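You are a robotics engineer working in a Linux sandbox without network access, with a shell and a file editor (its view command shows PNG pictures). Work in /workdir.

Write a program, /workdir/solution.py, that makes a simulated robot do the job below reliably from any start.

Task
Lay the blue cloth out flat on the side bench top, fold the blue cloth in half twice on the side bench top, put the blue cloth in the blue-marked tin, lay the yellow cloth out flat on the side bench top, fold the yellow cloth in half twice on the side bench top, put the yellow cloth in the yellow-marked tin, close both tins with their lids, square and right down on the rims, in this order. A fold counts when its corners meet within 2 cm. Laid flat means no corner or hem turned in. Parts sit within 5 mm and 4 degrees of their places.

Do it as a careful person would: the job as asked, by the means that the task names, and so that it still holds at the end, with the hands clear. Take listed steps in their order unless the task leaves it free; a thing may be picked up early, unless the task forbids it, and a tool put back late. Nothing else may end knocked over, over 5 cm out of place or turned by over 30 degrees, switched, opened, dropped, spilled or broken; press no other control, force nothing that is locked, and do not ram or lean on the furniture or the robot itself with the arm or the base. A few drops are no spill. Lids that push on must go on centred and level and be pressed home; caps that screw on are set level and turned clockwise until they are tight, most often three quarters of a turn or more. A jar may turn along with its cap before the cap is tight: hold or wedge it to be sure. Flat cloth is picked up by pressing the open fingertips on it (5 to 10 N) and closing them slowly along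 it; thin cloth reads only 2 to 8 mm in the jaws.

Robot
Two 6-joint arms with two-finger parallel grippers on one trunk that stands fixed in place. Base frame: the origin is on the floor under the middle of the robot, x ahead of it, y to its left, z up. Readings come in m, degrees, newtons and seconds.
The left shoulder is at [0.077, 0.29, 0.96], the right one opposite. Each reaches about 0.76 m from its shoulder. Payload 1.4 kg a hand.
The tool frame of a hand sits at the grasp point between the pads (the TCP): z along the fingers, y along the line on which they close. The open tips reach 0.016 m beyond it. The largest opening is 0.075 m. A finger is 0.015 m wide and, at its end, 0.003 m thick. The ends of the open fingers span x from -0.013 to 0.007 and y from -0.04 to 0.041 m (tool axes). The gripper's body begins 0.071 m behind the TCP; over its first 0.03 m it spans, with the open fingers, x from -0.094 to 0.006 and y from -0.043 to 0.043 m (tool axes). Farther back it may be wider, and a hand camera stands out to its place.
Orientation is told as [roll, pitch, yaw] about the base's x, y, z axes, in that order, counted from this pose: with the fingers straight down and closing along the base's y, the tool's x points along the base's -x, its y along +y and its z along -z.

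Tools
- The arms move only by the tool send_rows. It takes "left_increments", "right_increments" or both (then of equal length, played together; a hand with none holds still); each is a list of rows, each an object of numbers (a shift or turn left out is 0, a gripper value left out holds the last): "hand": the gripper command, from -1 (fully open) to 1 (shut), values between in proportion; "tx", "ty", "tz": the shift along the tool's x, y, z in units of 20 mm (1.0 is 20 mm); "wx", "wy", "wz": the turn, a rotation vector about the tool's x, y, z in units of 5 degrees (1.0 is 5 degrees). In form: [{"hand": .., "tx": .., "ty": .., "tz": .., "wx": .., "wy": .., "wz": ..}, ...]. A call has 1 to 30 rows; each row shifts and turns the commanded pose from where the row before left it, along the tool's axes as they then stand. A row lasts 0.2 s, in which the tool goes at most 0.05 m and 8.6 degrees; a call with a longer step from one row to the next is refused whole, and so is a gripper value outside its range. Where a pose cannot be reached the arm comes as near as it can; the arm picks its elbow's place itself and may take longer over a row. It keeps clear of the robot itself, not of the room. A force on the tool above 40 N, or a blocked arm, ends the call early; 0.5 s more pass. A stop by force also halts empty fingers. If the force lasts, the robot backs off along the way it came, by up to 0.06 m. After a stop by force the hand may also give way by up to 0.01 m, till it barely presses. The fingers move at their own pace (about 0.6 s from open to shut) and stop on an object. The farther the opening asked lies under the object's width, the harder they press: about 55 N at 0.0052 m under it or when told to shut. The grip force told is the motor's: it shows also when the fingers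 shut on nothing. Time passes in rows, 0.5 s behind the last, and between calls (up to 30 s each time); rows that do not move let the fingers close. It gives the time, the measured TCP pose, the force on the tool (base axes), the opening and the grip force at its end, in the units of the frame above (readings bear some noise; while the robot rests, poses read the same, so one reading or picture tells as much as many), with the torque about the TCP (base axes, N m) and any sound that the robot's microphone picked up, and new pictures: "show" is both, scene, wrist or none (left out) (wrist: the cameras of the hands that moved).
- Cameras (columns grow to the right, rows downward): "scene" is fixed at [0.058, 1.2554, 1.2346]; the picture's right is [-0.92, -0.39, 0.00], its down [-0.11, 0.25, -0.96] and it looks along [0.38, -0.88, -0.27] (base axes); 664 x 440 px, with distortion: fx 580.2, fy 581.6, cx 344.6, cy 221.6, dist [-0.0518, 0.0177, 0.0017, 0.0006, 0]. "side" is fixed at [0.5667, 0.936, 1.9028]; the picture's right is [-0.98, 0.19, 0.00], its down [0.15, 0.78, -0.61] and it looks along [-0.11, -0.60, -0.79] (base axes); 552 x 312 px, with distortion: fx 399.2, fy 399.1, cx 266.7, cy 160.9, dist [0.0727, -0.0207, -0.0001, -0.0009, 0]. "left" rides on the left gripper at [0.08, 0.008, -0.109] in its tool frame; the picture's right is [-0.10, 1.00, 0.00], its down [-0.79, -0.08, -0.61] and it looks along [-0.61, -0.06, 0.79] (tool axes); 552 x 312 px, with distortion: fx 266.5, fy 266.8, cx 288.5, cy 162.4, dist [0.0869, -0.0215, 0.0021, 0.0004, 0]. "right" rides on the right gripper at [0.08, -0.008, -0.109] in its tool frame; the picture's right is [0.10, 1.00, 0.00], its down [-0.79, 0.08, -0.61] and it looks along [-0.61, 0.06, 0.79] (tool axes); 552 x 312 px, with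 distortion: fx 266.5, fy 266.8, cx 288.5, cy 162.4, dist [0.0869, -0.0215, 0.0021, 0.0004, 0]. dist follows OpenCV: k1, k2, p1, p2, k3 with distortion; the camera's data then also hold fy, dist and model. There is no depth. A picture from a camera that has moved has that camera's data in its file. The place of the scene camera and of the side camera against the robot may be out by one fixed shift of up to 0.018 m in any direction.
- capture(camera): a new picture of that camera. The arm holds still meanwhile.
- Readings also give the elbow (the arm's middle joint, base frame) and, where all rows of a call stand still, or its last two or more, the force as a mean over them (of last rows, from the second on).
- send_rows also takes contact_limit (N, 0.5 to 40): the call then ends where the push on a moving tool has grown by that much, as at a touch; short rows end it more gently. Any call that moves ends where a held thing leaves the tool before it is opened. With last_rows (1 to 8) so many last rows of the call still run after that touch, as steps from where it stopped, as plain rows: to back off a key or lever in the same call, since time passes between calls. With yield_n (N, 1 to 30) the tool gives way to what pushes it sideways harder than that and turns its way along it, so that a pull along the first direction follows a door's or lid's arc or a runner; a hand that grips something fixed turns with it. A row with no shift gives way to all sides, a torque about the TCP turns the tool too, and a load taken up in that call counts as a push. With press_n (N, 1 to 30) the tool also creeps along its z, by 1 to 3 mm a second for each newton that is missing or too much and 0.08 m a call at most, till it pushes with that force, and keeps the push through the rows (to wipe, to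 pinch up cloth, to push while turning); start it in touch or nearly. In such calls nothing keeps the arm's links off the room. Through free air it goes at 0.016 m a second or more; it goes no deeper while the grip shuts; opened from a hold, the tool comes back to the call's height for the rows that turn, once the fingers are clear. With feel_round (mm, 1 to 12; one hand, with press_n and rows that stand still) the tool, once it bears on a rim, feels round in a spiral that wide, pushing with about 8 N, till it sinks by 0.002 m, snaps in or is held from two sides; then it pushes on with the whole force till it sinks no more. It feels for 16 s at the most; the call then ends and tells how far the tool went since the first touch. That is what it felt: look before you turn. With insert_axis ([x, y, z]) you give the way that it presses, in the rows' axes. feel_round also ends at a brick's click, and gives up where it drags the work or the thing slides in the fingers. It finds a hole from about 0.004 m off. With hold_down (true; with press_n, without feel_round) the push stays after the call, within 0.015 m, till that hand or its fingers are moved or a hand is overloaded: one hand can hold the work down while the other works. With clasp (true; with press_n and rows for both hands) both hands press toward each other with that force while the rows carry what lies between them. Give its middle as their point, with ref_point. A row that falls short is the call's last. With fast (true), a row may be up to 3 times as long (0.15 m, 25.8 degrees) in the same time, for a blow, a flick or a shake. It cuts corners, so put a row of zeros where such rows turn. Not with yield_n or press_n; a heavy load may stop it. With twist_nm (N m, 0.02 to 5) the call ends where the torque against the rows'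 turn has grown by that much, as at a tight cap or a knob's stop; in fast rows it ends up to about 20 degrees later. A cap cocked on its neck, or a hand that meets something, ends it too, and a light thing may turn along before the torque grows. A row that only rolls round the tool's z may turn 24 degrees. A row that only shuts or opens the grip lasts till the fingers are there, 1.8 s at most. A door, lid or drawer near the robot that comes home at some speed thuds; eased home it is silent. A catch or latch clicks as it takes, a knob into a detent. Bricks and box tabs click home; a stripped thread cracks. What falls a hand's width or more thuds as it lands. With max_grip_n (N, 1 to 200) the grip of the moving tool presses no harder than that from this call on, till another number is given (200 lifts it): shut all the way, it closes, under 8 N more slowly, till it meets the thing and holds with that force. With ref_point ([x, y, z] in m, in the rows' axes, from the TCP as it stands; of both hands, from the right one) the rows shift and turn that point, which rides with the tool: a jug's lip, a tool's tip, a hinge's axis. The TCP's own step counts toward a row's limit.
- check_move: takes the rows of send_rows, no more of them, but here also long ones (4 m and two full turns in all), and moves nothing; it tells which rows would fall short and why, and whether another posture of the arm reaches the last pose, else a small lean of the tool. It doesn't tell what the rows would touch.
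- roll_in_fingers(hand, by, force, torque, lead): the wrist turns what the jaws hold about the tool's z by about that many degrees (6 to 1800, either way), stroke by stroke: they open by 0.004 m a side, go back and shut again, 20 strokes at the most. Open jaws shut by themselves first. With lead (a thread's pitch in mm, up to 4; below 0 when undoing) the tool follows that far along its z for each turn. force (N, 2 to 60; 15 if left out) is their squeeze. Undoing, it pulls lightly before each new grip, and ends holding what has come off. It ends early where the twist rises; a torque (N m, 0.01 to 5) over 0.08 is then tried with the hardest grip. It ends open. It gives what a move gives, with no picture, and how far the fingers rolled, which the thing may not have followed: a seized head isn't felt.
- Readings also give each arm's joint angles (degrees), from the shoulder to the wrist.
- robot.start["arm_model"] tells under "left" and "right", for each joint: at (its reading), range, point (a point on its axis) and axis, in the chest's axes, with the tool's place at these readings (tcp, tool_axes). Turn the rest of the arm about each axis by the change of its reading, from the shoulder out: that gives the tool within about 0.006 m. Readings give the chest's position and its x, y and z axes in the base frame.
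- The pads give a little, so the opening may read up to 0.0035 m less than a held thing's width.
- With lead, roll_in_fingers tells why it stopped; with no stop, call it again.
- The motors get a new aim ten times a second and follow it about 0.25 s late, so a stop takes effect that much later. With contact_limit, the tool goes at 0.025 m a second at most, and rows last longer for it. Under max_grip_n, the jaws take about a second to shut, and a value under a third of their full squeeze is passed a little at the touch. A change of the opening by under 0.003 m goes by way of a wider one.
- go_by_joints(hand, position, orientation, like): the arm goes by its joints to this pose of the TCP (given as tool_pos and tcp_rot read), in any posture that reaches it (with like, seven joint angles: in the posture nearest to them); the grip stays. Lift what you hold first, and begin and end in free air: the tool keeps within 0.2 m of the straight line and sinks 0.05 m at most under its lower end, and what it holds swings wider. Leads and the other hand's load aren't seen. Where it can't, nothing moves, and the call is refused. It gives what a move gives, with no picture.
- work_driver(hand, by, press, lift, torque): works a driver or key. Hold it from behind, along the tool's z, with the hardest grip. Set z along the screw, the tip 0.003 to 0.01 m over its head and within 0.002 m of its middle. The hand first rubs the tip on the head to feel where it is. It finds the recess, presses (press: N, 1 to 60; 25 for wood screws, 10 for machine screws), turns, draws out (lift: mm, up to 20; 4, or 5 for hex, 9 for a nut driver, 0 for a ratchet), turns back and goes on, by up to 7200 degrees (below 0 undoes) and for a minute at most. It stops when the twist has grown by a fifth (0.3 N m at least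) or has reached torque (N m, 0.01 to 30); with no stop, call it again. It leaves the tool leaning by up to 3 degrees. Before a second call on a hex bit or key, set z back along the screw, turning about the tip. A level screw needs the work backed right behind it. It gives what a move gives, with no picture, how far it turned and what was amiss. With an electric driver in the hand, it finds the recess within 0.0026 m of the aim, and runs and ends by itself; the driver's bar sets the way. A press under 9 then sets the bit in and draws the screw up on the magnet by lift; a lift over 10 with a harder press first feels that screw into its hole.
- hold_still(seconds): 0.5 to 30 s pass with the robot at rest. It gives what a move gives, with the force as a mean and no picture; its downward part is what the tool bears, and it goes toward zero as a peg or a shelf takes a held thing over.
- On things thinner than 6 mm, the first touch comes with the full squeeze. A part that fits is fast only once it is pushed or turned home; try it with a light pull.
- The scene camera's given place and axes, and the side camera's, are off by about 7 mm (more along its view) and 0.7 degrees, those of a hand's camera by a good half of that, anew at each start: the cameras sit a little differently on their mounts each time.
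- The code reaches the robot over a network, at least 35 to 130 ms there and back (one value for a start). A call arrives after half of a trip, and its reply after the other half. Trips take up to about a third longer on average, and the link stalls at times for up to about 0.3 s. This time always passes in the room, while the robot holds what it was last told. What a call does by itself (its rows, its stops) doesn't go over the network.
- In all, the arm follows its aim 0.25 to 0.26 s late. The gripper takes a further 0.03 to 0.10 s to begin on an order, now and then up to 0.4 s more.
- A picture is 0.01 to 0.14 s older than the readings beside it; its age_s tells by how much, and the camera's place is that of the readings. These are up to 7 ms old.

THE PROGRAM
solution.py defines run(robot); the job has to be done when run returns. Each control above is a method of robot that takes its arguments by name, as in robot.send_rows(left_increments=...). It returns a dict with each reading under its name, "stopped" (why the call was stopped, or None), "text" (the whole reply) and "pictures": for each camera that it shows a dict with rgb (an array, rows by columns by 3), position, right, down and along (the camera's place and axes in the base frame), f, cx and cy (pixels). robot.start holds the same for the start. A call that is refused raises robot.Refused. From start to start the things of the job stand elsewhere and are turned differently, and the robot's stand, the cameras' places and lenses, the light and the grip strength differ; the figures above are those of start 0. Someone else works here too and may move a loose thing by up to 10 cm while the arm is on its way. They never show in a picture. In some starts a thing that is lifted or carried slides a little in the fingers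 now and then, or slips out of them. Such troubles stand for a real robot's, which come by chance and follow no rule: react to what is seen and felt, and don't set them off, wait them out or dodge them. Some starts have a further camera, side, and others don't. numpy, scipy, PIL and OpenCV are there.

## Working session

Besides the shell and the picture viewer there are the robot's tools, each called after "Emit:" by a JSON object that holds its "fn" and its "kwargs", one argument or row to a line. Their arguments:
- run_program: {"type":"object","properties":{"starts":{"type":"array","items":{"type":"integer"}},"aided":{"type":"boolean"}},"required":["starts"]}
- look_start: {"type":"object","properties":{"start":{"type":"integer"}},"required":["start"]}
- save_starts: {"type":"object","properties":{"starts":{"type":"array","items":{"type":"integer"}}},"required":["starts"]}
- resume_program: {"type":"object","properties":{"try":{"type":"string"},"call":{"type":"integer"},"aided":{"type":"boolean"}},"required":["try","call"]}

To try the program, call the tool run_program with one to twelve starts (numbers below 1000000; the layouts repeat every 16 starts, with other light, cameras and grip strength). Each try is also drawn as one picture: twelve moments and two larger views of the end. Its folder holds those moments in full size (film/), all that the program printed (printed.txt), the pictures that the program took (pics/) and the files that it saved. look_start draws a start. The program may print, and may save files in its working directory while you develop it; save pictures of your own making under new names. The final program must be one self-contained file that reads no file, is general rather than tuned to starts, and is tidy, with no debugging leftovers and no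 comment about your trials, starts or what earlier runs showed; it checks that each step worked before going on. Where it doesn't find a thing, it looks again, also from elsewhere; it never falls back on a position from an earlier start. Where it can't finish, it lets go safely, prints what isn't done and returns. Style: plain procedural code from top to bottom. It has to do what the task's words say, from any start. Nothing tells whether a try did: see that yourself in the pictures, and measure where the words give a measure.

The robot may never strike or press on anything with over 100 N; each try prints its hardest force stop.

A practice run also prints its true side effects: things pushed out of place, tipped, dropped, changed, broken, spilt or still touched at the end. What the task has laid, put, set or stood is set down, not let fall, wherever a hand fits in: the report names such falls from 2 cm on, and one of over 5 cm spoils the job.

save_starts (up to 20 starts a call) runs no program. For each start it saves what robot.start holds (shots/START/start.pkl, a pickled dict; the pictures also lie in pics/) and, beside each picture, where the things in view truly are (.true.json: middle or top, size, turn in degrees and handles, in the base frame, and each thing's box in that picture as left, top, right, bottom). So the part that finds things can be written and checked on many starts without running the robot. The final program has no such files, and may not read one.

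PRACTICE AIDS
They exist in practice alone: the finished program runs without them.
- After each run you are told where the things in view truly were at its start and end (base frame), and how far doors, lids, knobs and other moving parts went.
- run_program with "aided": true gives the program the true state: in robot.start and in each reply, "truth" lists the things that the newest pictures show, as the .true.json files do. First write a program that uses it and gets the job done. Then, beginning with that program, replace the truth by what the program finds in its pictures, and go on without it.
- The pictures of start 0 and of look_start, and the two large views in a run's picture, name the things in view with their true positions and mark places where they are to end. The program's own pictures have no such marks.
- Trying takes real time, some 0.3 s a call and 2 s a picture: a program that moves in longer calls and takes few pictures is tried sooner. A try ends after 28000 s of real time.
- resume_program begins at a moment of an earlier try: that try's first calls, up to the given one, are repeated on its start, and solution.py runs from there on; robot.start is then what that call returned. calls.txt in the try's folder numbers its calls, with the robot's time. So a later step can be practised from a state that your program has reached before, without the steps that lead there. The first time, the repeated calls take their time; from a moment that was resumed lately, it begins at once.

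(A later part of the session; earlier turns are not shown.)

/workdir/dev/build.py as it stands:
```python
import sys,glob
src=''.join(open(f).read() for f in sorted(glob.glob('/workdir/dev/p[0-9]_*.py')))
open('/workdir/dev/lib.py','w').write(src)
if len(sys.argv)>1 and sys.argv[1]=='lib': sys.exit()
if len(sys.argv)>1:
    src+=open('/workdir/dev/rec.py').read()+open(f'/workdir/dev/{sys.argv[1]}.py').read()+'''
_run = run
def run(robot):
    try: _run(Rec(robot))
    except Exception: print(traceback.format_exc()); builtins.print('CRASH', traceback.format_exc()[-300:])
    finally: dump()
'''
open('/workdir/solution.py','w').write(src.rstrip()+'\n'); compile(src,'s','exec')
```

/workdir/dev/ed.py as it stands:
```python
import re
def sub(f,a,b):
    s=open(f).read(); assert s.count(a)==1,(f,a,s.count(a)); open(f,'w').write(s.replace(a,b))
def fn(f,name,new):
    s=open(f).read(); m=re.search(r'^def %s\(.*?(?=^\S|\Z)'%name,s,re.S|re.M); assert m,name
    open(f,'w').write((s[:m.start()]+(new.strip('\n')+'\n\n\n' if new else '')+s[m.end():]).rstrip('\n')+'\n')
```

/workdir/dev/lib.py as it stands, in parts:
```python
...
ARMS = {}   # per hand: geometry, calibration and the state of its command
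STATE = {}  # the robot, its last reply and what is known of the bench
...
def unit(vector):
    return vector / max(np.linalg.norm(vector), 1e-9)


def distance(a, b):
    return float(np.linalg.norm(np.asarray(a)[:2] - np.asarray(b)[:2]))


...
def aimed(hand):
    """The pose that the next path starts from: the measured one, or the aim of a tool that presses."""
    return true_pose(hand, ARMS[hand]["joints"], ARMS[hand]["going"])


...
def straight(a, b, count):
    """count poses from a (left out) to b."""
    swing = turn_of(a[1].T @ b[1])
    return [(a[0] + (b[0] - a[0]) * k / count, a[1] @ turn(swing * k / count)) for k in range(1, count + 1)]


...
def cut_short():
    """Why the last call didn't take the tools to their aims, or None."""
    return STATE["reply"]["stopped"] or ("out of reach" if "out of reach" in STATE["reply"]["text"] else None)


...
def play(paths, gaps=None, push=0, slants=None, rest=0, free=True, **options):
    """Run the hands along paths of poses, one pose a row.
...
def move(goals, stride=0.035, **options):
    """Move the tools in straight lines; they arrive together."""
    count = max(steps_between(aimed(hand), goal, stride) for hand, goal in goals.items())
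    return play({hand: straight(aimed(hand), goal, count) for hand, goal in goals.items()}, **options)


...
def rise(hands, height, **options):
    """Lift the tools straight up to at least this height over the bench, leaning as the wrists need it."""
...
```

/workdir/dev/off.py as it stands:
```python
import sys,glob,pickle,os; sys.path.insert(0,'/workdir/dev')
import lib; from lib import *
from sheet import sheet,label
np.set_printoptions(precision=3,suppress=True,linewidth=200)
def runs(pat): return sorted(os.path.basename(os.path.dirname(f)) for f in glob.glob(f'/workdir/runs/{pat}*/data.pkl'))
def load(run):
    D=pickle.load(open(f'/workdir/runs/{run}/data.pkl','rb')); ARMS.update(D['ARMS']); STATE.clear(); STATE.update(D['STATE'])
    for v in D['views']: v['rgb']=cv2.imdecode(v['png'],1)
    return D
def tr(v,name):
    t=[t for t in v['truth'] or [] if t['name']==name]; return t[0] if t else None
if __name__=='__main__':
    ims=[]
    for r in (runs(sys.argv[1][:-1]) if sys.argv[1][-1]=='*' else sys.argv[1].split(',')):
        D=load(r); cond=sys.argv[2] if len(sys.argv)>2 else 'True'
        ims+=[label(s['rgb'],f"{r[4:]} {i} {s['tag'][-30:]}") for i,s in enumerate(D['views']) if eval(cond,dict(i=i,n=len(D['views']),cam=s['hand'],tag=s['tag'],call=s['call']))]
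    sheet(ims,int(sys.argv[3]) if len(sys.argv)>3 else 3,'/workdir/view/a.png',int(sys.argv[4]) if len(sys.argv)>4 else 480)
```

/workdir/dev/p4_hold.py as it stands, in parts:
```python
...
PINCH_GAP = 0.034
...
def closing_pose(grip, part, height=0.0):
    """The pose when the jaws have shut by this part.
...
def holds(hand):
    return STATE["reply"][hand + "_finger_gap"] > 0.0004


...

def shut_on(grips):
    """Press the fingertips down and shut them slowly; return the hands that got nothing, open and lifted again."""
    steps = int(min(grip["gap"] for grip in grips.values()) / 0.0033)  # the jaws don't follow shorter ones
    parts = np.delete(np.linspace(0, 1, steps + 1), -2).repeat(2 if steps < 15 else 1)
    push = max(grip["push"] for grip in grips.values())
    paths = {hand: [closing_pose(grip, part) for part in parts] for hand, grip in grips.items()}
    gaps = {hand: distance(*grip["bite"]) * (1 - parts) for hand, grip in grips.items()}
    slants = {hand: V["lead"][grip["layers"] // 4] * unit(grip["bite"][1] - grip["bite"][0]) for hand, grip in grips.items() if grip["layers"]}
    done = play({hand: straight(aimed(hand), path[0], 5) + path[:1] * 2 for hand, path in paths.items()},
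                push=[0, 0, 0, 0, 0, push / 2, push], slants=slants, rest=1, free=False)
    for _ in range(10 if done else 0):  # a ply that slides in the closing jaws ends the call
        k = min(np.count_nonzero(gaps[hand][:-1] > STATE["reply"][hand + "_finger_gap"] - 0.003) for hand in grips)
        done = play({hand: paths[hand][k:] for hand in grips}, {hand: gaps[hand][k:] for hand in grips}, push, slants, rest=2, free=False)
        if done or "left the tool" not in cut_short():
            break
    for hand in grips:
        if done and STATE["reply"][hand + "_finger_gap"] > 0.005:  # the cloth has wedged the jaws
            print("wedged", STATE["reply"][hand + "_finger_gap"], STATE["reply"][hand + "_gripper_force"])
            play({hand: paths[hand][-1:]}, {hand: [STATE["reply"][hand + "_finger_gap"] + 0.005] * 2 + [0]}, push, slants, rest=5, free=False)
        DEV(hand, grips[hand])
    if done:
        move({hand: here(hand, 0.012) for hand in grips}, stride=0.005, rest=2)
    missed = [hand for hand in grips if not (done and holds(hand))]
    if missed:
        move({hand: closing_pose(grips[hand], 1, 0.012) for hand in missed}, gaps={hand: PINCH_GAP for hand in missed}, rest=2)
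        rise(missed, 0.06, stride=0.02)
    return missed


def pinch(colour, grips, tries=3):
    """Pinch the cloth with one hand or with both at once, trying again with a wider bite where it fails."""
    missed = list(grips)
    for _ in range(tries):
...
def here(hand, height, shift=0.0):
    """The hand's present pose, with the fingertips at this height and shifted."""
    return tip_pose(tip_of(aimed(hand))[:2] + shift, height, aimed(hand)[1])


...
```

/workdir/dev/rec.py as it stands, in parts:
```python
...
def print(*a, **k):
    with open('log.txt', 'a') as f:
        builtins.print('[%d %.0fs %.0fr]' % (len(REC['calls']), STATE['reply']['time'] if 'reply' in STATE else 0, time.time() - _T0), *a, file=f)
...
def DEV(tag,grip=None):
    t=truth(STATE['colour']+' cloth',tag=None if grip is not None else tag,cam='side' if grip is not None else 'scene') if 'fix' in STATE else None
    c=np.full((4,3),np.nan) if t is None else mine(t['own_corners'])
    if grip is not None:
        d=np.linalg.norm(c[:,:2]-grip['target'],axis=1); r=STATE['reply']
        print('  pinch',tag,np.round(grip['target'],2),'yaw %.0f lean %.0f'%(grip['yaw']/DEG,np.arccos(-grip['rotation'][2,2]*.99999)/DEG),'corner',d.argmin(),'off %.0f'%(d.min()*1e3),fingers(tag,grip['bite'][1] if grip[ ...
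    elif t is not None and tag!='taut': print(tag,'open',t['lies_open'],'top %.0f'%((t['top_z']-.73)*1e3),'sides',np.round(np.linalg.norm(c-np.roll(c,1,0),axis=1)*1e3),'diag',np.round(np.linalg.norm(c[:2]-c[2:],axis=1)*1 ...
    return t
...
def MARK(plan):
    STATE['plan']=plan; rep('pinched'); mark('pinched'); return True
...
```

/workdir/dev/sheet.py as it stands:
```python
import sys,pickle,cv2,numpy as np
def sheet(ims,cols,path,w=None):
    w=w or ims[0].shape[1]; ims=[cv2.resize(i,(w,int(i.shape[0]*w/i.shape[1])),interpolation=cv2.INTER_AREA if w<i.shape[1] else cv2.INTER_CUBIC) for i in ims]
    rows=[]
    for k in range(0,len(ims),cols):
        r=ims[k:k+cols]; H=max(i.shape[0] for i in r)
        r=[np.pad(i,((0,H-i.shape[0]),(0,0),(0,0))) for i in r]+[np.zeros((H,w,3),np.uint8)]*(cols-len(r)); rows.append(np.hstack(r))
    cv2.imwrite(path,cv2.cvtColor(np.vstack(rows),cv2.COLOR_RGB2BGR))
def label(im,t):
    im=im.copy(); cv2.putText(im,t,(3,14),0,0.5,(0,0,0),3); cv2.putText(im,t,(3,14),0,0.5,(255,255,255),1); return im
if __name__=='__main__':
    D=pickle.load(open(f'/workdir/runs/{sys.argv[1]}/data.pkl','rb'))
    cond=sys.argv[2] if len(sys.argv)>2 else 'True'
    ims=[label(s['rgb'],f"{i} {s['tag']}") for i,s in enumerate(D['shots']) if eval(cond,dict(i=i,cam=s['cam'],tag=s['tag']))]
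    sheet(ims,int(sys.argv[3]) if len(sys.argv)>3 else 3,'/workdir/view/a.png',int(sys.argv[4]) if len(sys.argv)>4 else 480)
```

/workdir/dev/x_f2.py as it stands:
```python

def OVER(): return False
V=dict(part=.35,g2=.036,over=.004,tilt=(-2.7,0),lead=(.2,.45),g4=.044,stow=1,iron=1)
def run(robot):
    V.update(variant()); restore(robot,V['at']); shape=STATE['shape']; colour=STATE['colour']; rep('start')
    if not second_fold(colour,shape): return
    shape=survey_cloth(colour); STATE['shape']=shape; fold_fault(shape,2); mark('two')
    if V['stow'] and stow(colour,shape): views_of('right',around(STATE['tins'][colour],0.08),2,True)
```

```bash
cd /workdir; grep -c refused runs/067_start13/log.txt
```

```text
0
```

Emit:
{"fn": "resume_program", "kwargs": {
  "try": "067_start13",
  "call": 380,
  "aided": true
}}

```text
start 13: the program ran to its end; ended at 858 s after 61 calls; force stops 0; side effects: blue polisher is still touched; picture: runs/068_start13/film.png
truly, at the start (base frame, m): blue cloth middle [0.438, 0.181, 0.746], its own corners [[0.403, 0.288, 0.731], [0.45, 0.211, 0.73], [0.48, 0.13, 0.736], [0.364, 0.218, 0.731]], 31% lying open; side bench top top [0.534, -0.14, 0.73], turned -90.0 degrees; blue-marked tin top [0.404, -0.32, 0.733], turned -90.0 degrees; yellow cloth middle [0.658, 0.204, 0.744], its own corners [[0.538, 0.207, 0.735], [0.596, 0.169, 0.731], [0.761, 0.204, 0.731], [0.698, 0.306, 0.732]], 39% lying open; yellow-marked tin top [0.586, -0.32, 0.733], turned -90.0 degrees; square tin lid middle [0.378, -0.539, 0.747], turned -90.0 degrees; square tin lid middle [0.607, -0.54, 0.747], turned -89.0 degrees; strapped tin pair middle [0.495, -0.32, 0.75], turned -90.0 degrees
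truly, at the end (base frame, m): blue cloth middle [0.392, 0.118, 0.801], its own corners [[0.349, 0.111, 0.737], [0.341, 0.138, 0.759], [0.364, 0.143, 0.732], [0.367, 0.141, 0.73]], 12% lying open; side bench top top [0.534, -0.14, 0.73], turned -90.0 degrees; blue-marked tin top [0.404, -0.32, 0.733], turned -90.0 degrees; yellow cloth middle [0.658, 0.204, 0.744], its own corners [[0.538, 0.207, 0.735], [0.596, 0.169, 0.731], [0.761, 0.204, 0.731], [0.698, 0.306, 0.732]], 39% lying open; yellow-marked tin top [0.586, -0.32, 0.733], turned -90.0 degrees; square tin lid middle [0.378, -0.539, 0.747], turned -90.0 degrees; square tin lid middle [0.607, -0.54, 0.747], turned -89.0 degrees
```

```bash
cd /workdir/dev; cut -c1-170 ../runs/068*/log.txt; cat big.py | head -20; python3 big.py '068*' "'views_of' not in tag and hand in ('left','right')" 3 600
```

```text
[0 0s 774r] VARIANT at='067_start13/mark_380.pkl'
[1 765s 775r] start pairs 9 [344,166,1]+[-7,-3,5] 3 [339,-78,2]+[-3,0,0] top 15 0.53
[4 772s 779r]    follow [2 2] 0.96
[11 785s 792r]   pinch left [ 0.38 -0.08] yaw -0 lean 12 corner 1 off 19 gap 2.7 tilt 6.9 outer -3,0.4 inner -1,0.7 F -4,8 T 0.03
[13 787s 796r] pinched pairs 8 [343,161,1]+[-6,-3,5] 19 [357,-65,9]+[-10,-2,16] top 28 0.46 [380,-48,10]2.3
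[16 790s 804r] half pairs 7 [349,173,1]+[-5,-2,5] 20 [354,30,101]+[-12,7,14] top 115 0.3 [378,45,89]2.3
[19 794s 813r] over all 55 at [348,153] [[2,20,1],[4,-28,28],[-2,-12,38],[-3,20,6]] top 38 0.26 [380,132,12]2.3
[23 799s 820r] off all 33 at [346,169] [[4,5,1],[0,-13,29],[-3,4,10],[0,5,7]] top 29 0.27
[29 806s 830r] fold2 all 13 at [344,174] [[5,-1,1],[-3,0,11],[-3,0,4],[1,1,4]] top 18 0.26
[40 822s 841r] extent 2 [121. 126.] fill 0.97
[41 823s 841r] MARK two 421
[45 831s 846r]    follow [1 1] 0.97
[51 842s 858r] move cut short: stopped in row 10 (right hand): the held thing left the tool; the commanded pose is now the measured one
[52 846s 869r] wedged 0.0101 50.0
[53 846s 875r]    >> right hand out of reach, approached as far as the arm can: row 1 (row 1: the arm can't take that pose from this posture; short by 0.0 m and 3.0 degre
[53 848s 875r] move cut short: out of reach
[54 848s 876r]   pinch right [0.37 0.05] yaw -9 lean 0 corner 1 off 153 gap 14.8 tilt 9.1 outer 5,0.6 inner 20,2.9 F -0,-0 T 0.03
[56 850s 882r] pinched all 13 at [343,200] [[4,1,1],[-3,-3,11],[-3,0,5],[1,3,5]] top 19 0.25 [378,100,-1]9.7
[59 853s 892r] hang all 39 at [349,132] [[-7,-24,7],[-14,6,29],[9,10,2],[12,8,0]] top 143 0.12 [371,121,123]9.7
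[59 853s 892r] hang wanted 78
[61 858s 901r] hangs [(np.int64(134), np.int64(144), np.int64(14908))]
[61 858s 901r] the fingers didn't get all layers
[61 858s 901r] cpu 2
from off import *
# big.py RUN cond cols px [w h]: wide crops round the fingertips
ims=[]
for r in sum([runs(p) for p in sys.argv[1].split(',')],[]):
    D=load(r)
    for i,v in enumerate(D['views']):
        if v['hand'] in HANDS and eval(sys.argv[2],dict(r=r,i=i,tag=v['tag'],cam=v['hand'],call=v['call'],col=v.get('colour'))):
            c,w=project(v,tip_of(v['tool'])).astype(int); a,b=(int(x) for x in sys.argv[5:7]) if len(sys.argv)>5 else (160,70)
            im=v['rgb'][max(w-b-20,0):w+b-20,c-a:c+a].astype(float); im*=200/np.percentile(im.max(2),90)
            ims.append(label(cv2.resize(np.clip(im,0,255).astype(np.uint8),(640,640*b//a),interpolation=cv2.INTER_CUBIC),r[:4]+r[9:]+' %d '%v['call']+v['tag'][-20:]))
sheet(ims,int(sys.argv[3]),'/workdir/view/a.png',int(sys.argv[4]))Traceback (most recent call last):
  File "/workdir/dev/big.py", line 7, in <module>
    if v['hand'] in HANDS and eval(sys.argv[2],dict(r=r,i=i,tag=v['tag'],cam=v['hand'],call=v['call'],col=v.get('colour'))):
                              ~~~~^^^^^^^^^^^^^^^^^^^^^^^^^^^^^^^^^^^^^^^^^^^^^^^^^^^^^^^^^^^^^^^^^^^^^^^^^^^^^^^^^^^^^^^^^
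  File "<string>", line 1, in <module>
NameError: name 'hand' is not defined
```

```bash
cd /workdir/dev; python3 off.py '068*' "cam in ('left','right') and ('views_of' not in tag or call>37)" 3 552
```

```text
(no output)
```

View /workdir/view/a.png

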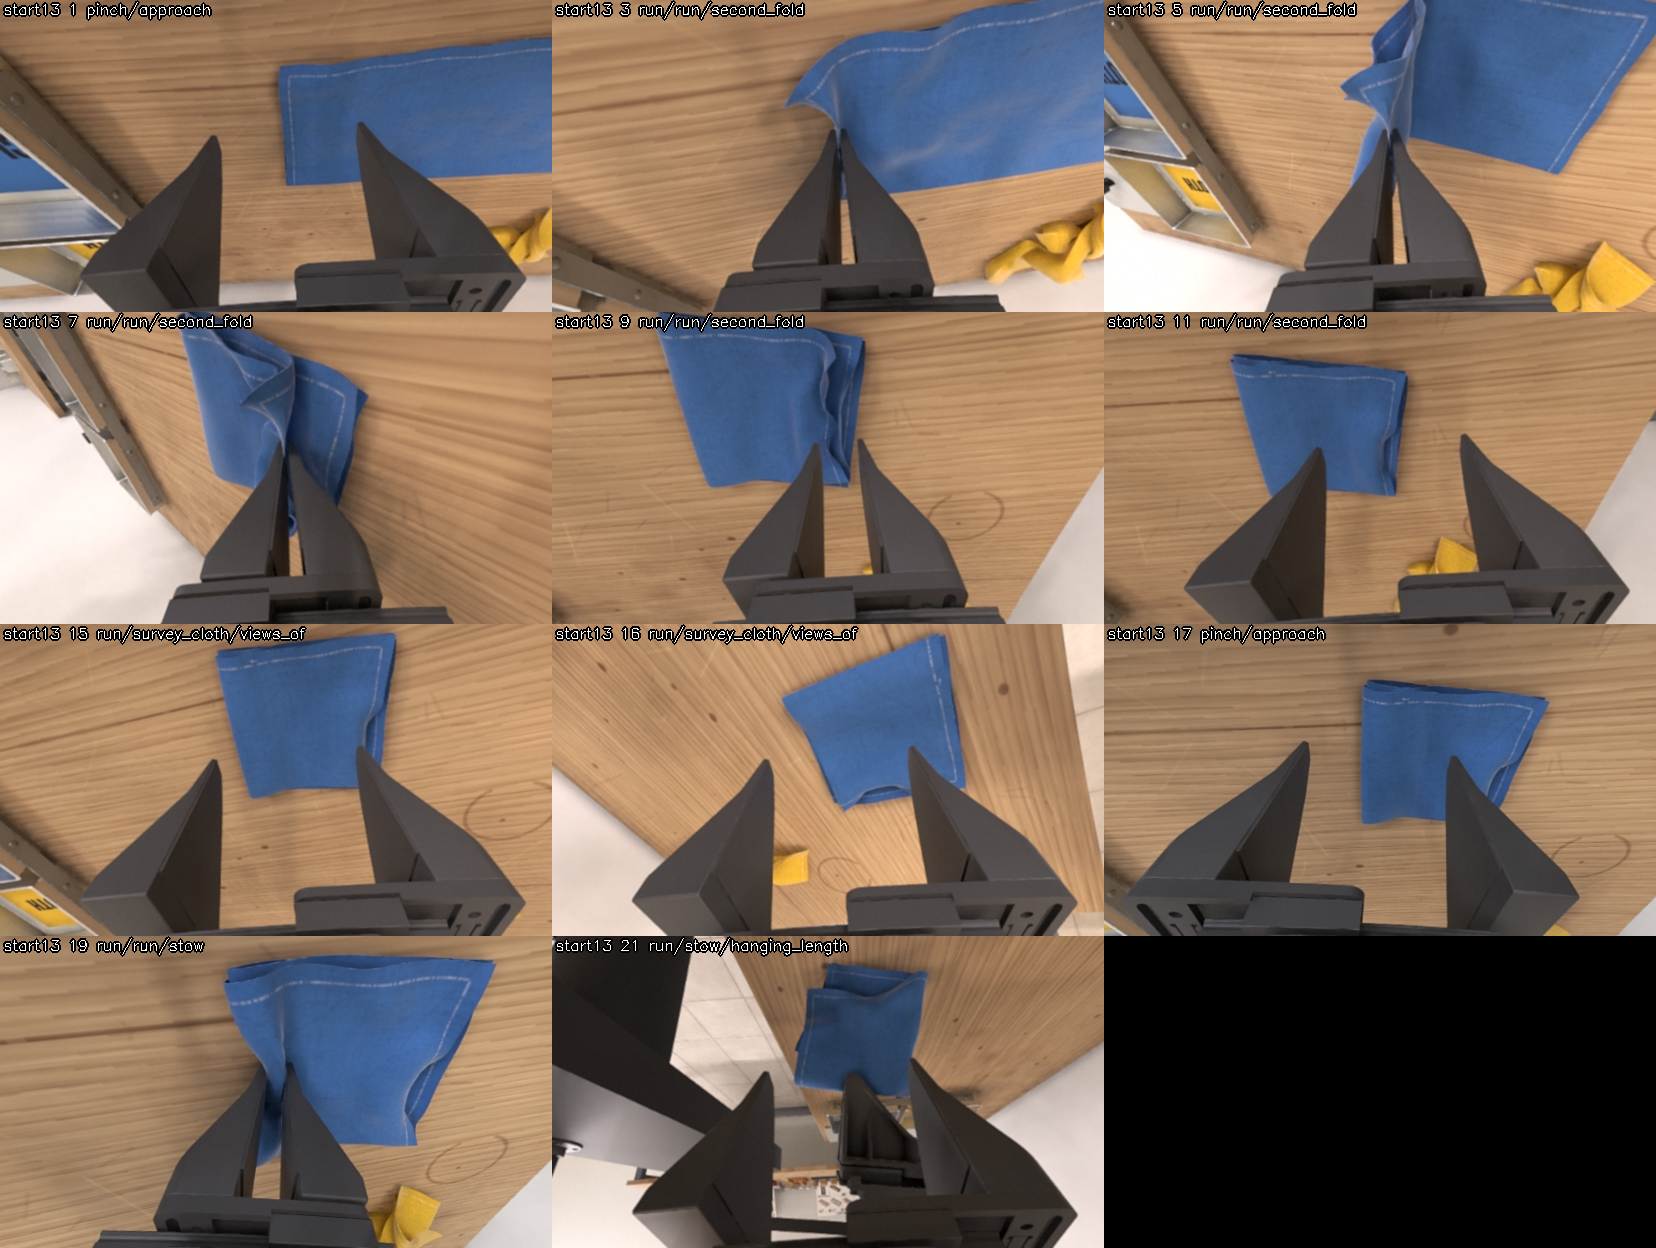

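```bash
cd /workdir/dev; cat calls.py | head; python3 calls.py 068_start13 right 46-57; grep -h ">>" ../runs/068*/log.txt
```

```text
from off import *
D=load(sys.argv[1]); h=sys.argv[2]
for rng in sys.argv[3].split(','):
    a,b=map(int,rng.split('-'))
    for i in range(a,b+1):
        c=D['calls'][i-1]; o=c['out']
        if c['name']!='capture': print(i,'/'.join(c['by'][-3:]),np.round(np.array(o[h+'_tool_pos'])*1e3).astype(int).tolist(),np.round(o[h+'_contact_force']).astype(int).tolist(),o[h+'_finger_gap'],o[h+'_gripper_force'],(o['stopped'] or '')[11:],o.get('sound',''))
    print()
46 <genexpr>/approach/play [387, 65, 782] [0, 0, 2] 0.0526 0.1  
47 settle/move/play [378, 74, 782] [-1, -2, 0] 0.0526 0.1  
48 settle/move/play [382, 68, 780] [-3, -3, 0] 0.0526 0.1  
49 settle/move/play [382, 71, 782] [2, 2, -1] 0.0526 0.0  
50 pinch/shut_on/play [380, 71, 749] [-1, -4, 14] 0.053 0.7  
51 pinch/shut_on/play [380, 71, 751] [-2, -2, 0] 0.0355 0.1 row 10 (right hand): the held thing left the tool; the commanded pose is now the measured one 
52 pinch/shut_on/play [384, 106, 749] [-2, -6, 13] 0.0101 50.0  
53 pinch/shut_on/play [387, 108, 754] [0, 0, 0] 0.0148 0.1  
55 shut_on/move/play [384, 109, 752] [2, -1, 9] 0.0097 49.0  

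[53 846s 875r]    >> right hand out of reach, approached as far as the arm can: row 1 (row 1: the arm can't take that pose from this posture; short by 0.0 m and 3.0 degrees)
```

```bash
cd /workdir/dev; python3 - <<'E'
from ed import *
fn('p4_hold.py','shut_on','''def shut_on(grips):
    """Press the fingertips down and shut them slowly; return the hands that got nothing, open and lifted again."""
    push = max(grip["push"] for grip in grips.values())
    slants = {hand: V["lead"][grip["layers"] // 4] * unit(grip["bite"][1] - grip["bite"][0]) for hand, grip in grips.items() if grip["layers"]}
    widths = {hand: distance(*grip["bite"]) for hand, grip in grips.items()}
    steps = int(min(widths.values()) / 0.0035)  # the jaws don't follow shorter ones
    parts = np.delete(np.linspace(0, 1, steps + 1), -2).repeat(V["slow"])
    for attempt in range(10):  # a ply that slides in the closing jaws ends the call
        paths = {hand: [closing_pose(grip, part) for part in parts] for hand, grip in grips.items()}
        count = 1 if attempt else 5
        done = play({hand: straight(aimed(hand), path[0], count) + path[:1] * 2 for hand, path in paths.items()},
                    push=[0] * count + [push / 2, push], rest=1, free=False) \\
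            and play(paths, {hand: widths[hand] * (1 - parts) for hand in grips}, push, slants, rest=2, free=False)
        if done or "left the tool" not in cut_short():
            break
        shut = min(1 - (STATE["reply"][hand + "_finger_gap"] - 0.003) / widths[hand] for hand in grips)
        parts = parts[parts >= min(shut, 1)]
        for hand in grips:
            ARMS[hand]["gap"] = STATE["reply"][hand + "_finger_gap"]
    for hand in grips:
        if done and STATE["reply"][hand + "_finger_gap"] > 0.005 and STATE["reply"][hand + "_gripper_force"] < 45:  # wedged jaws
            print("wedged", STATE["reply"][hand + "_finger_gap"], STATE["reply"][hand + "_gripper_force"])
            play({hand: paths[hand][-1:]}, {hand: [STATE["reply"][hand + "_finger_gap"] + 0.005] * 2 + [0]}, push, slants, rest=5, free=False)
        DEV(hand, grips[hand])
    if done:
        move({hand: here(hand, 0.012) for hand in grips}, stride=0.005, rest=2)
    missed = [hand for hand in grips if not (done and holds(hand))]
    if missed:
        move({hand: closing_pose(grips[hand], 1, 0.012) for hand in missed}, gaps={hand: PINCH_GAP for hand in missed}, rest=2)
        rise(missed, 0.06, stride=0.02)
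    return missed
''')
E
sed -i 's/stow=1,iron=1/stow=1,iron=1,slow=2/' x_f2.py; python3 build.py x_f2; A="at='067_start13/mark_380.pkl'"; printf "$A,part=.2,lead=(.2,.3),tilt=(-2.7,-1.3)\n$A,part=.27,g2=.03,lead=(.2,.2),tilt=(-2.7,-2.7),slow=1\n" > queue.txt
```

```text
(no output)
```

Emit:
{"fn": "resume_program", "kwargs": {
  "try": "067_start13",
  "call": 380,
  "aided": true
}}

```text
start 13: the program ran to its end; ended at 858 s after 61 calls; force stops 0; side effects: blue polisher is still touched; picture: runs/069_start13/film.png
truly, at the start (base frame, m): blue cloth middle [0.438, 0.181, 0.746], its own corners [[0.403, 0.288, 0.731], [0.45, 0.211, 0.73], [0.48, 0.13, 0.736], [0.364, 0.218, 0.731]], 31% lying open; side bench top top [0.534, -0.14, 0.73], turned -90.0 degrees; blue-marked tin top [0.404, -0.32, 0.733], turned -90.0 degrees; yellow cloth middle [0.658, 0.204, 0.744], its own corners [[0.538, 0.207, 0.735], [0.596, 0.169, 0.731], [0.761, 0.204, 0.731], [0.698, 0.306, 0.732]], 39% lying open; yellow-marked tin top [0.586, -0.32, 0.733], turned -90.0 degrees; square tin lid middle [0.378, -0.539, 0.747], turned -90.0 degrees; square tin lid middle [0.607, -0.54, 0.747], turned -89.0 degrees; strapped tin pair middle [0.495, -0.32, 0.75], turned -90.0 degrees
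truly, at the end (base frame, m): blue cloth middle [0.405, 0.1, 0.813], its own corners [[0.344, 0.102, 0.763], [0.365, 0.13, 0.804], [0.421, 0.122, 0.731], [0.388, 0.081, 0.731]], 13% lying open; side bench top top [0.534, -0.14, 0.73], turned -90.0 degrees; blue-marked tin top [0.404, -0.32, 0.733], turned -90.0 degrees; yellow cloth middle [0.658, 0.204, 0.744], its own corners [[0.538, 0.207, 0.735], [0.596, 0.169, 0.731], [0.761, 0.204, 0.731], [0.698, 0.306, 0.732]], 39% lying open; yellow-marked tin top [0.586, -0.32, 0.733], turned -90.0 degrees; square tin lid middle [0.378, -0.539, 0.747], turned -90.0 degrees; square tin lid middle [0.607, -0.54, 0.747], turned -89.0 degrees
```

Emit:
{"fn": "resume_program", "kwargs": {
  "try": "067_start13",
  "call": 380,
  "aided": true
}}

```text
start 13: the program ran to its end; ended at 845 s after 56 calls; force stops 0; side effects: blue polisher is still touched; picture: runs/070_start13/film.png
truly, at the start (base frame, m): blue cloth middle [0.438, 0.181, 0.746], its own corners [[0.403, 0.288, 0.731], [0.45, 0.211, 0.73], [0.48, 0.13, 0.736], [0.364, 0.218, 0.731]], 31% lying open; side bench top top [0.534, -0.14, 0.73], turned -90.0 degrees; blue-marked tin top [0.404, -0.32, 0.733], turned -90.0 degrees; yellow cloth middle [0.658, 0.204, 0.744], its own corners [[0.538, 0.207, 0.735], [0.596, 0.169, 0.731], [0.761, 0.204, 0.731], [0.698, 0.306, 0.732]], 39% lying open; yellow-marked tin top [0.586, -0.32, 0.733], turned -90.0 degrees; square tin lid middle [0.378, -0.539, 0.747], turned -90.0 degrees; square tin lid middle [0.607, -0.54, 0.747], turned -89.0 degrees; strapped tin pair middle [0.495, -0.32, 0.75], turned -90.0 degrees
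truly, at the end (base frame, m): blue cloth middle [0.372, 0.092, 0.818], its own corners [[0.344, 0.073, 0.74], [0.306, 0.089, 0.845], [0.351, 0.136, 0.752], [0.372, 0.126, 0.731]], 14% lying open; side bench top top [0.534, -0.14, 0.73], turned -90.0 degrees; blue-marked tin top [0.404, -0.32, 0.733], turned -90.0 degrees; yellow cloth middle [0.658, 0.204, 0.744], its own corners [[0.538, 0.207, 0.735], [0.596, 0.169, 0.731], [0.761, 0.204, 0.731], [0.698, 0.306, 0.732]], 39% lying open; yellow-marked tin top [0.586, -0.32, 0.733], turned -90.0 degrees; square tin lid middle [0.378, -0.539, 0.747], turned -90.0 degrees; square tin lid middle [0.607, -0.54, 0.747], turned -89.0 degrees
```

```bash
cd /workdir/dev; cat ../runs/069*/log.txt ../runs/070*/log.txt | grep -vE "follow|cpu|start pairs|MARK" | cut -c1-150; python3 big.py '069*,070*' "'views_of' not in tag and 'approach' not in tag" 4 450 150 90
```

```text
[0 0s 0r] VARIANT at='067_start13/mark_380.pkl',part=.2,lead=(.2,.3),tilt=(-2.7,-1.3)
[11 786s 19r]   pinch left [ 0.36 -0.08] yaw -0 lean 6 corner 2 off 33 gap 3.1 tilt 6.9 outer -2,0.3 inner 1,0.6 F -3,7 T 0.02
[13 788s 23r] pinched pairs 9 [343,164,1]+[-7,-3,5] 17 [342,-47,7]+[-6,-10,12] top 23 0.46 [360,-47,8]3.1
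[16 792s 31r] half pairs 8 [344,168,1]+[-6,-2,5] 16 [346,45,93]+[-5,-3,15] top 108 0.31 [363,45,91]3.1
[19 796s 39r] over all 41 at [343,152] [[2,17,1],[3,-18,12],[-2,-14,28],[-4,16,7]] top 59 0.27 [363,133,12]2.7
[23 800s 47r] off all 26 at [342,164] [[2,5,1],[1,-15,18],[-1,3,6],[-2,6,6]] top 22 0.27
[29 807s 55r] fold2 all 14 at [342,167] [[3,3,1],[0,-7,11],[-1,1,6],[-1,4,6]] top 16 0.27
[40 823s 65r] extent 2 [122. 123.] fill 0.98
[51 843s 82r] move cut short: stopped in row 12 (right hand): the held thing left the tool; the commanded pose is now the measured one
[54 849s 96r]   pinch right [0.38 0.04] yaw -4 lean 3 corner 1 off 122 gap 9.7 tilt 6.4 outer -6,-3.0 inner 3,-1.9 F -6,15 T 0.01
[56 851s 102r] pinched all 19 at [338,172] [[1,1,1],[-1,-12,13],[1,5,7],[0,6,6]] top 25 0.23 [378,83,4]9.0
[59 854s 111r] hang all 91 at [369,111] [[-33,-9,33],[-7,27,75],[32,6,0],[8,-24,1]] top 172 0.13 [380,102,150]9.0
[59 854s 111r] hang wanted 81
[61 858s 117r] hangs [(np.int64(168), np.int64(118), np.int64(15764))]
[61 858s 117r] the fingers didn't get all layers
[0 0s 0r] VARIANT at='067_start13/mark_380.pkl',part=.27,g2=.03,lead=(.2,.2),tilt=(-2.7,-2.7),slow=1
[11 784s 16r]   pinch left [ 0.37 -0.08] yaw -0 lean 12 corner 1 off 34 gap 2.0 tilt 6.6 outer -2,1.1 inner -0,1.3 F -4,8 T 0.02
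[13 785s 22r] pinched pairs 8 [342,161,1]+[-6,-2,5] 18 [349,-61,4]+[-5,7,16] top 28 0.45 [370,-54,12]2.0
[16 789s 32r] half pairs 6 [349,179,1]+[-4,-1,5] 148 [322,-52,1]+[23,105,102] top 106 0.42 [370,46,89]1.6
[19 793s 40r] over pairs 6 [349,179,1]+[-4,0,5] 139 [305,23,20]+[43,132,-3] top 38 0.32 [370,138,12]1.6
[23 797s 46r] off pairs 6 [349,179,1]+[-4,1,5] 161 [304,25,17]+[59,150,2] top 36 0.32
[29 804s 54r] fold2 pairs 7 [349,179,1]+[-4,1,6] 162 [303,27,12]+[63,149,4] top 36 0.32
[40 819s 63r] extent 2 [122. 179.] fill 0.84
[49 836s 83r]   pinch right [0.36 0.02] yaw 18 lean 0 corner 1 off 68 gap 2.0 tilt 6.4 outer -6,-1.5 inner -4,-1.3 F -5,14 T 0.01
[51 838s 88r] pinched all 98 at [337,164] [[5,21,1],[-20,-67,28],[11,24,9],[3,23,6]] top 45 0.27 [341,62,8]2.0
[54 841s 95r] hang pairs 30 [366,125,1]+[-19,10,21] 112 [337,73,10]+[-37,16,104] top 180 0.14 [344,83,152]2.0
[54 841s 95r] hang wanted 106
[56 844s 100r] hangs [(np.int64(168), np.int64(114), np.int64(14080))]
[56 844s 100r] the fingers didn't get all layers
```

View /workdir/view/a.png

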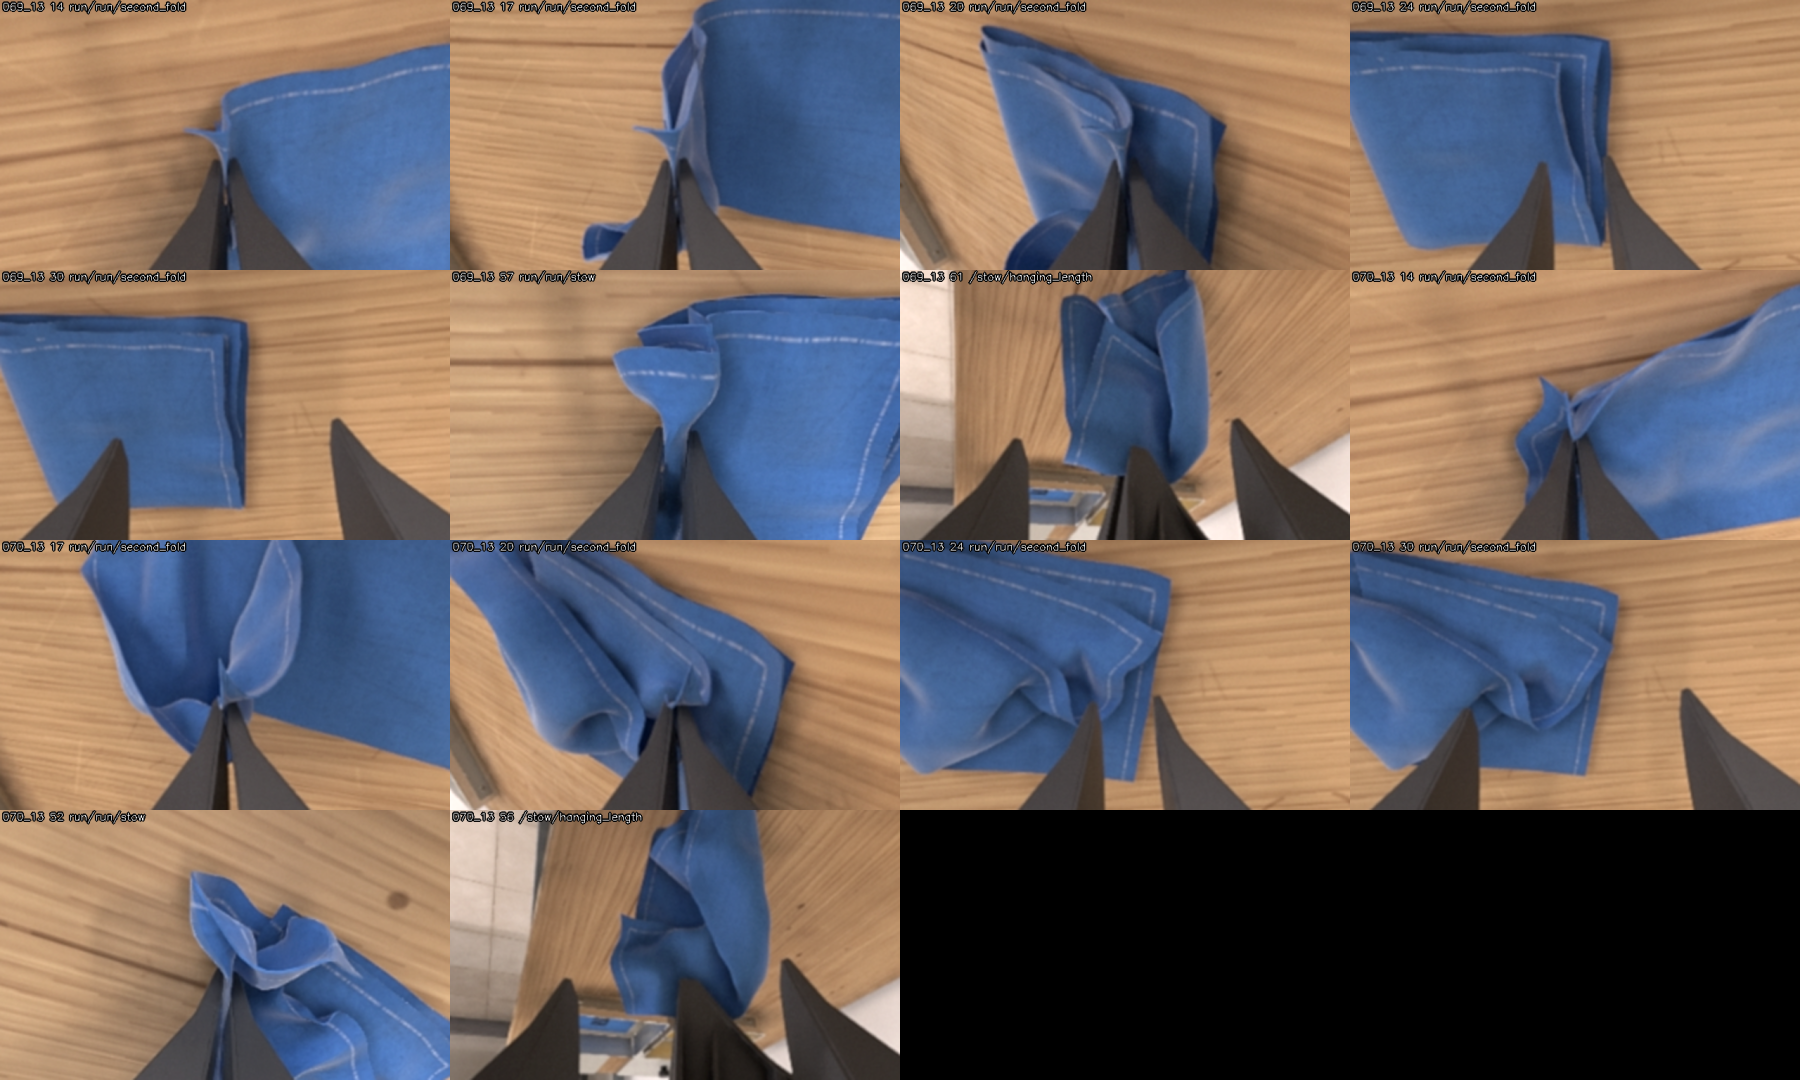

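```bash
cd /workdir/dev; python3 - <<'E'
from ed import *
sub('p4_hold.py','''        if done and STATE["reply"][hand + "_finger_gap"] > 0.005 and STATE["reply"][hand + "_gripper_force"] < 45:  # wedged jaws
            print("wedged", STATE["reply"][hand + "_finger_gap"], STATE["reply"][hand + "_gripper_force"])
            play({hand: paths[hand][-1:]}, {hand: [STATE["reply"][hand + "_finger_gap"] + 0.005] * 2 + [0]}, push, slants, rest=5, free=False)
''','''        for height in (0.009, 0.014) if grips[hand]["layers"] else (0.002,):
            if done and STATE["reply"][hand + "_finger_gap"] > 0.0048:  # cloth that lies flat between the tips wedges them
                print("wedged", STATE["reply"][hand + "_finger_gap"], STATE["reply"][hand + "_gripper_force"])
                play({hand: paths[hand][-1:] * 3 + [closing_pose(grips[hand], 1, height)]},
                     {hand: [0.016] * 7 + [0.012, 0.008, 0.004, 0]}, [push, push, push / 2, 0], rest=10, free=False)
''')
E
sed -i 's/part=.35,g2=.036/part=.22,g2=.038/' x_f2.py; python3 build.py x_f2; A="at='067_start13/mark_380.pkl'"; printf "$A,lead=(.2,.3),tilt=(-2.7,-1.3)\n$A,lead=(.3,.3),tilt=(-1.3,-1.3),g4=.05,over=.008\n" > queue.txt
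cat > F <<'E'
#!/bin/bash
cd /workdir/dev; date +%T; for r in "$@"; do grep -vE "follow|cpu|start pairs|MARK|half|over|off all|wanted" ../runs/$r*/log.txt | sed 's/^\[\([0-9]*\) [0-9]*s [0-9]*r\]/\1/; s/np.int64//g; s/move cut short: stopped in row/STOP/; s/: the held thing left.*//; s/ yaw .* off [0-9]*//' | cut -c1-140; done
E
chmod +x F
```

```text
(no output)
```

Emit:
{"fn": "resume_program", "kwargs": {
  "try": "067_start13",
  "call": 380,
  "aided": true
}}

```text
start 13: the program ran to its end; ended at 867 s after 61 calls; force stops 0; side effects: blue polisher is still touched; picture: runs/071_start13/film.png
truly, at the start (base frame, m): blue cloth middle [0.438, 0.181, 0.746], its own corners [[0.403, 0.288, 0.731], [0.45, 0.211, 0.73], [0.48, 0.13, 0.736], [0.364, 0.218, 0.731]], 31% lying open; side bench top top [0.534, -0.14, 0.73], turned -90.0 degrees; blue-marked tin top [0.404, -0.32, 0.733], turned -90.0 degrees; yellow cloth middle [0.658, 0.204, 0.744], its own corners [[0.538, 0.207, 0.735], [0.596, 0.169, 0.731], [0.761, 0.204, 0.731], [0.698, 0.306, 0.732]], 39% lying open; yellow-marked tin top [0.586, -0.32, 0.733], turned -90.0 degrees; square tin lid middle [0.378, -0.539, 0.747], turned -90.0 degrees; square tin lid middle [0.607, -0.54, 0.747], turned -89.0 degrees; strapped tin pair middle [0.495, -0.32, 0.75], turned -90.0 degrees
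truly, at the end (base frame, m): blue cloth middle [0.392, 0.112, 0.844], its own corners [[0.339, 0.105, 0.771], [0.336, 0.138, 0.815], [0.332, 0.138, 0.81], [0.34, 0.108, 0.781]], 11% lying open; side bench top top [0.534, -0.14, 0.73], turned -90.0 degrees; blue-marked tin top [0.404, -0.32, 0.733], turned -90.0 degrees; yellow cloth middle [0.658, 0.204, 0.744], its own corners [[0.538, 0.207, 0.735], [0.596, 0.169, 0.731], [0.761, 0.204, 0.731], [0.698, 0.306, 0.732]], 39% lying open; yellow-marked tin top [0.586, -0.32, 0.733], turned -90.0 degrees; square tin lid middle [0.378, -0.539, 0.747], turned -90.0 degrees; square tin lid middle [0.607, -0.54, 0.747], turned -89.0 degrees
```

Emit:
{"fn": "resume_program", "kwargs": {
  "try": "067_start13",
  "call": 380,
  "aided": true
}}

```text
start 13: the program ran to its end; ended at 856 s after 59 calls; force stops 0; side effects: blue polisher is still touched; picture: runs/072_start13/film.png
truly, at the start (base frame, m): blue cloth middle [0.438, 0.181, 0.746], its own corners [[0.403, 0.288, 0.731], [0.45, 0.211, 0.73], [0.48, 0.13, 0.736], [0.364, 0.218, 0.731]], 31% lying open; side bench top top [0.534, -0.14, 0.73], turned -90.0 degrees; blue-marked tin top [0.404, -0.32, 0.733], turned -90.0 degrees; yellow cloth middle [0.658, 0.204, 0.744], its own corners [[0.538, 0.207, 0.735], [0.596, 0.169, 0.731], [0.761, 0.204, 0.731], [0.698, 0.306, 0.732]], 39% lying open; yellow-marked tin top [0.586, -0.32, 0.733], turned -90.0 degrees; square tin lid middle [0.378, -0.539, 0.747], turned -90.0 degrees; square tin lid middle [0.607, -0.54, 0.747], turned -89.0 degrees; strapped tin pair middle [0.495, -0.32, 0.75], turned -90.0 degrees
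truly, at the end (base frame, m): blue cloth middle [0.396, 0.117, 0.852], its own corners [[0.345, 0.114, 0.783], [0.356, 0.125, 0.808], [0.354, 0.12, 0.787], [0.36, 0.122, 0.791]], 10% lying open; side bench top top [0.534, -0.14, 0.73], turned -90.0 degrees; blue-marked tin top [0.404, -0.32, 0.733], turned -90.0 degrees; yellow cloth middle [0.658, 0.204, 0.744], its own corners [[0.538, 0.207, 0.735], [0.596, 0.169, 0.731], [0.761, 0.204, 0.731], [0.698, 0.306, 0.732]], 39% lying open; yellow-marked tin top [0.586, -0.32, 0.733], turned -90.0 degrees; square tin lid middle [0.378, -0.539, 0.747], turned -90.0 degrees; square tin lid middle [0.607, -0.54, 0.747], turned -89.0 degrees
```

```bash
cd /workdir/dev; ./F 071 072; python3 big.py '071*,072*' "'stow' in tag or call>62" 5 360 150 110
```

```text
23:23:23
0 VARIANT at='067_start13/mark_380.pkl',lead=(.2,.3),tilt=(-2.7,-1.3)
9 wedged 0.0074 13.2
11   pinch left [ 0.36 -0.08] gap 2.7 tilt 6.9 outer -2,7.2 inner 1,7.5 F -0,-0 T -0.03
13 pinched pairs 8 [340,160,1]+[-6,-1,5] 24 [353,-53,9]+[-1,4,24] top 33 0.46 [365,-46,8]2.7
29 fold2 all 11 at [339,165] [[3,3,1],[0,-5,8],[-3,-3,4],[0,4,6]] top 15 0.27
40 extent 2 [123. 124.] fill 0.97
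51 STOP 14 (right hand)
54   pinch right [0.38 0.04] gap 2.7 tilt 6.1 outer -4,-2.0 inner -1,-1.7 F -5,14 T -0.05
56 pinched all 19 at [313,159] [[3,7,1],[-1,-11,5],[-2,-4,3],[0,8,6]] top 33 0.23 [376,82,5]2.3
59 hang all 55 at [330,122] [[1,-18,41],[0,16,85],[-4,17,80],[3,-15,50]] top 174 0.11 [379,102,151]2.3
61 hangs [((148), (142), (15544))]
61 the fingers didn't get all layers
9   pinch left [ 0.36 -0.08] gap 3.5 tilt 7.3 outer -2,0.3 inner 2,0.7 F -5,9 T 0.01
11 pinched pairs 7 [337,155,1]+[-5,-2,5] 23 [352,-46,21]+[21,0,10] top 31 0.45 [362,-46,7]3.1
27 fold2 all 17 at [341,169] [[-3,-6,1],[10,1,4],[0,10,1],[-7,-4,4]] top 32 0.27
38 extent 2 [125. 128.] fill 0.94
49 STOP 30 (right hand)
52   pinch right [0.38 0.05] gap 2.7 tilt 6.2 outer -4,-2.0 inner -1,-1.7 F -6,14 T -0.07
54 pinched all 22 at [319,157] [[-2,-9,1],[11,2,4],[-3,13,1],[-5,-5,4]] top 35 0.21 [381,92,4]2.7
57 hang all 29 at [347,119] [[-9,-6,53],[3,5,77],[0,0,56],[6,2,61]] top 184 0.1 [380,112,153]2.7
59 hangs [((116), (152), (13892))]
59 the fingers didn't get all layers
```

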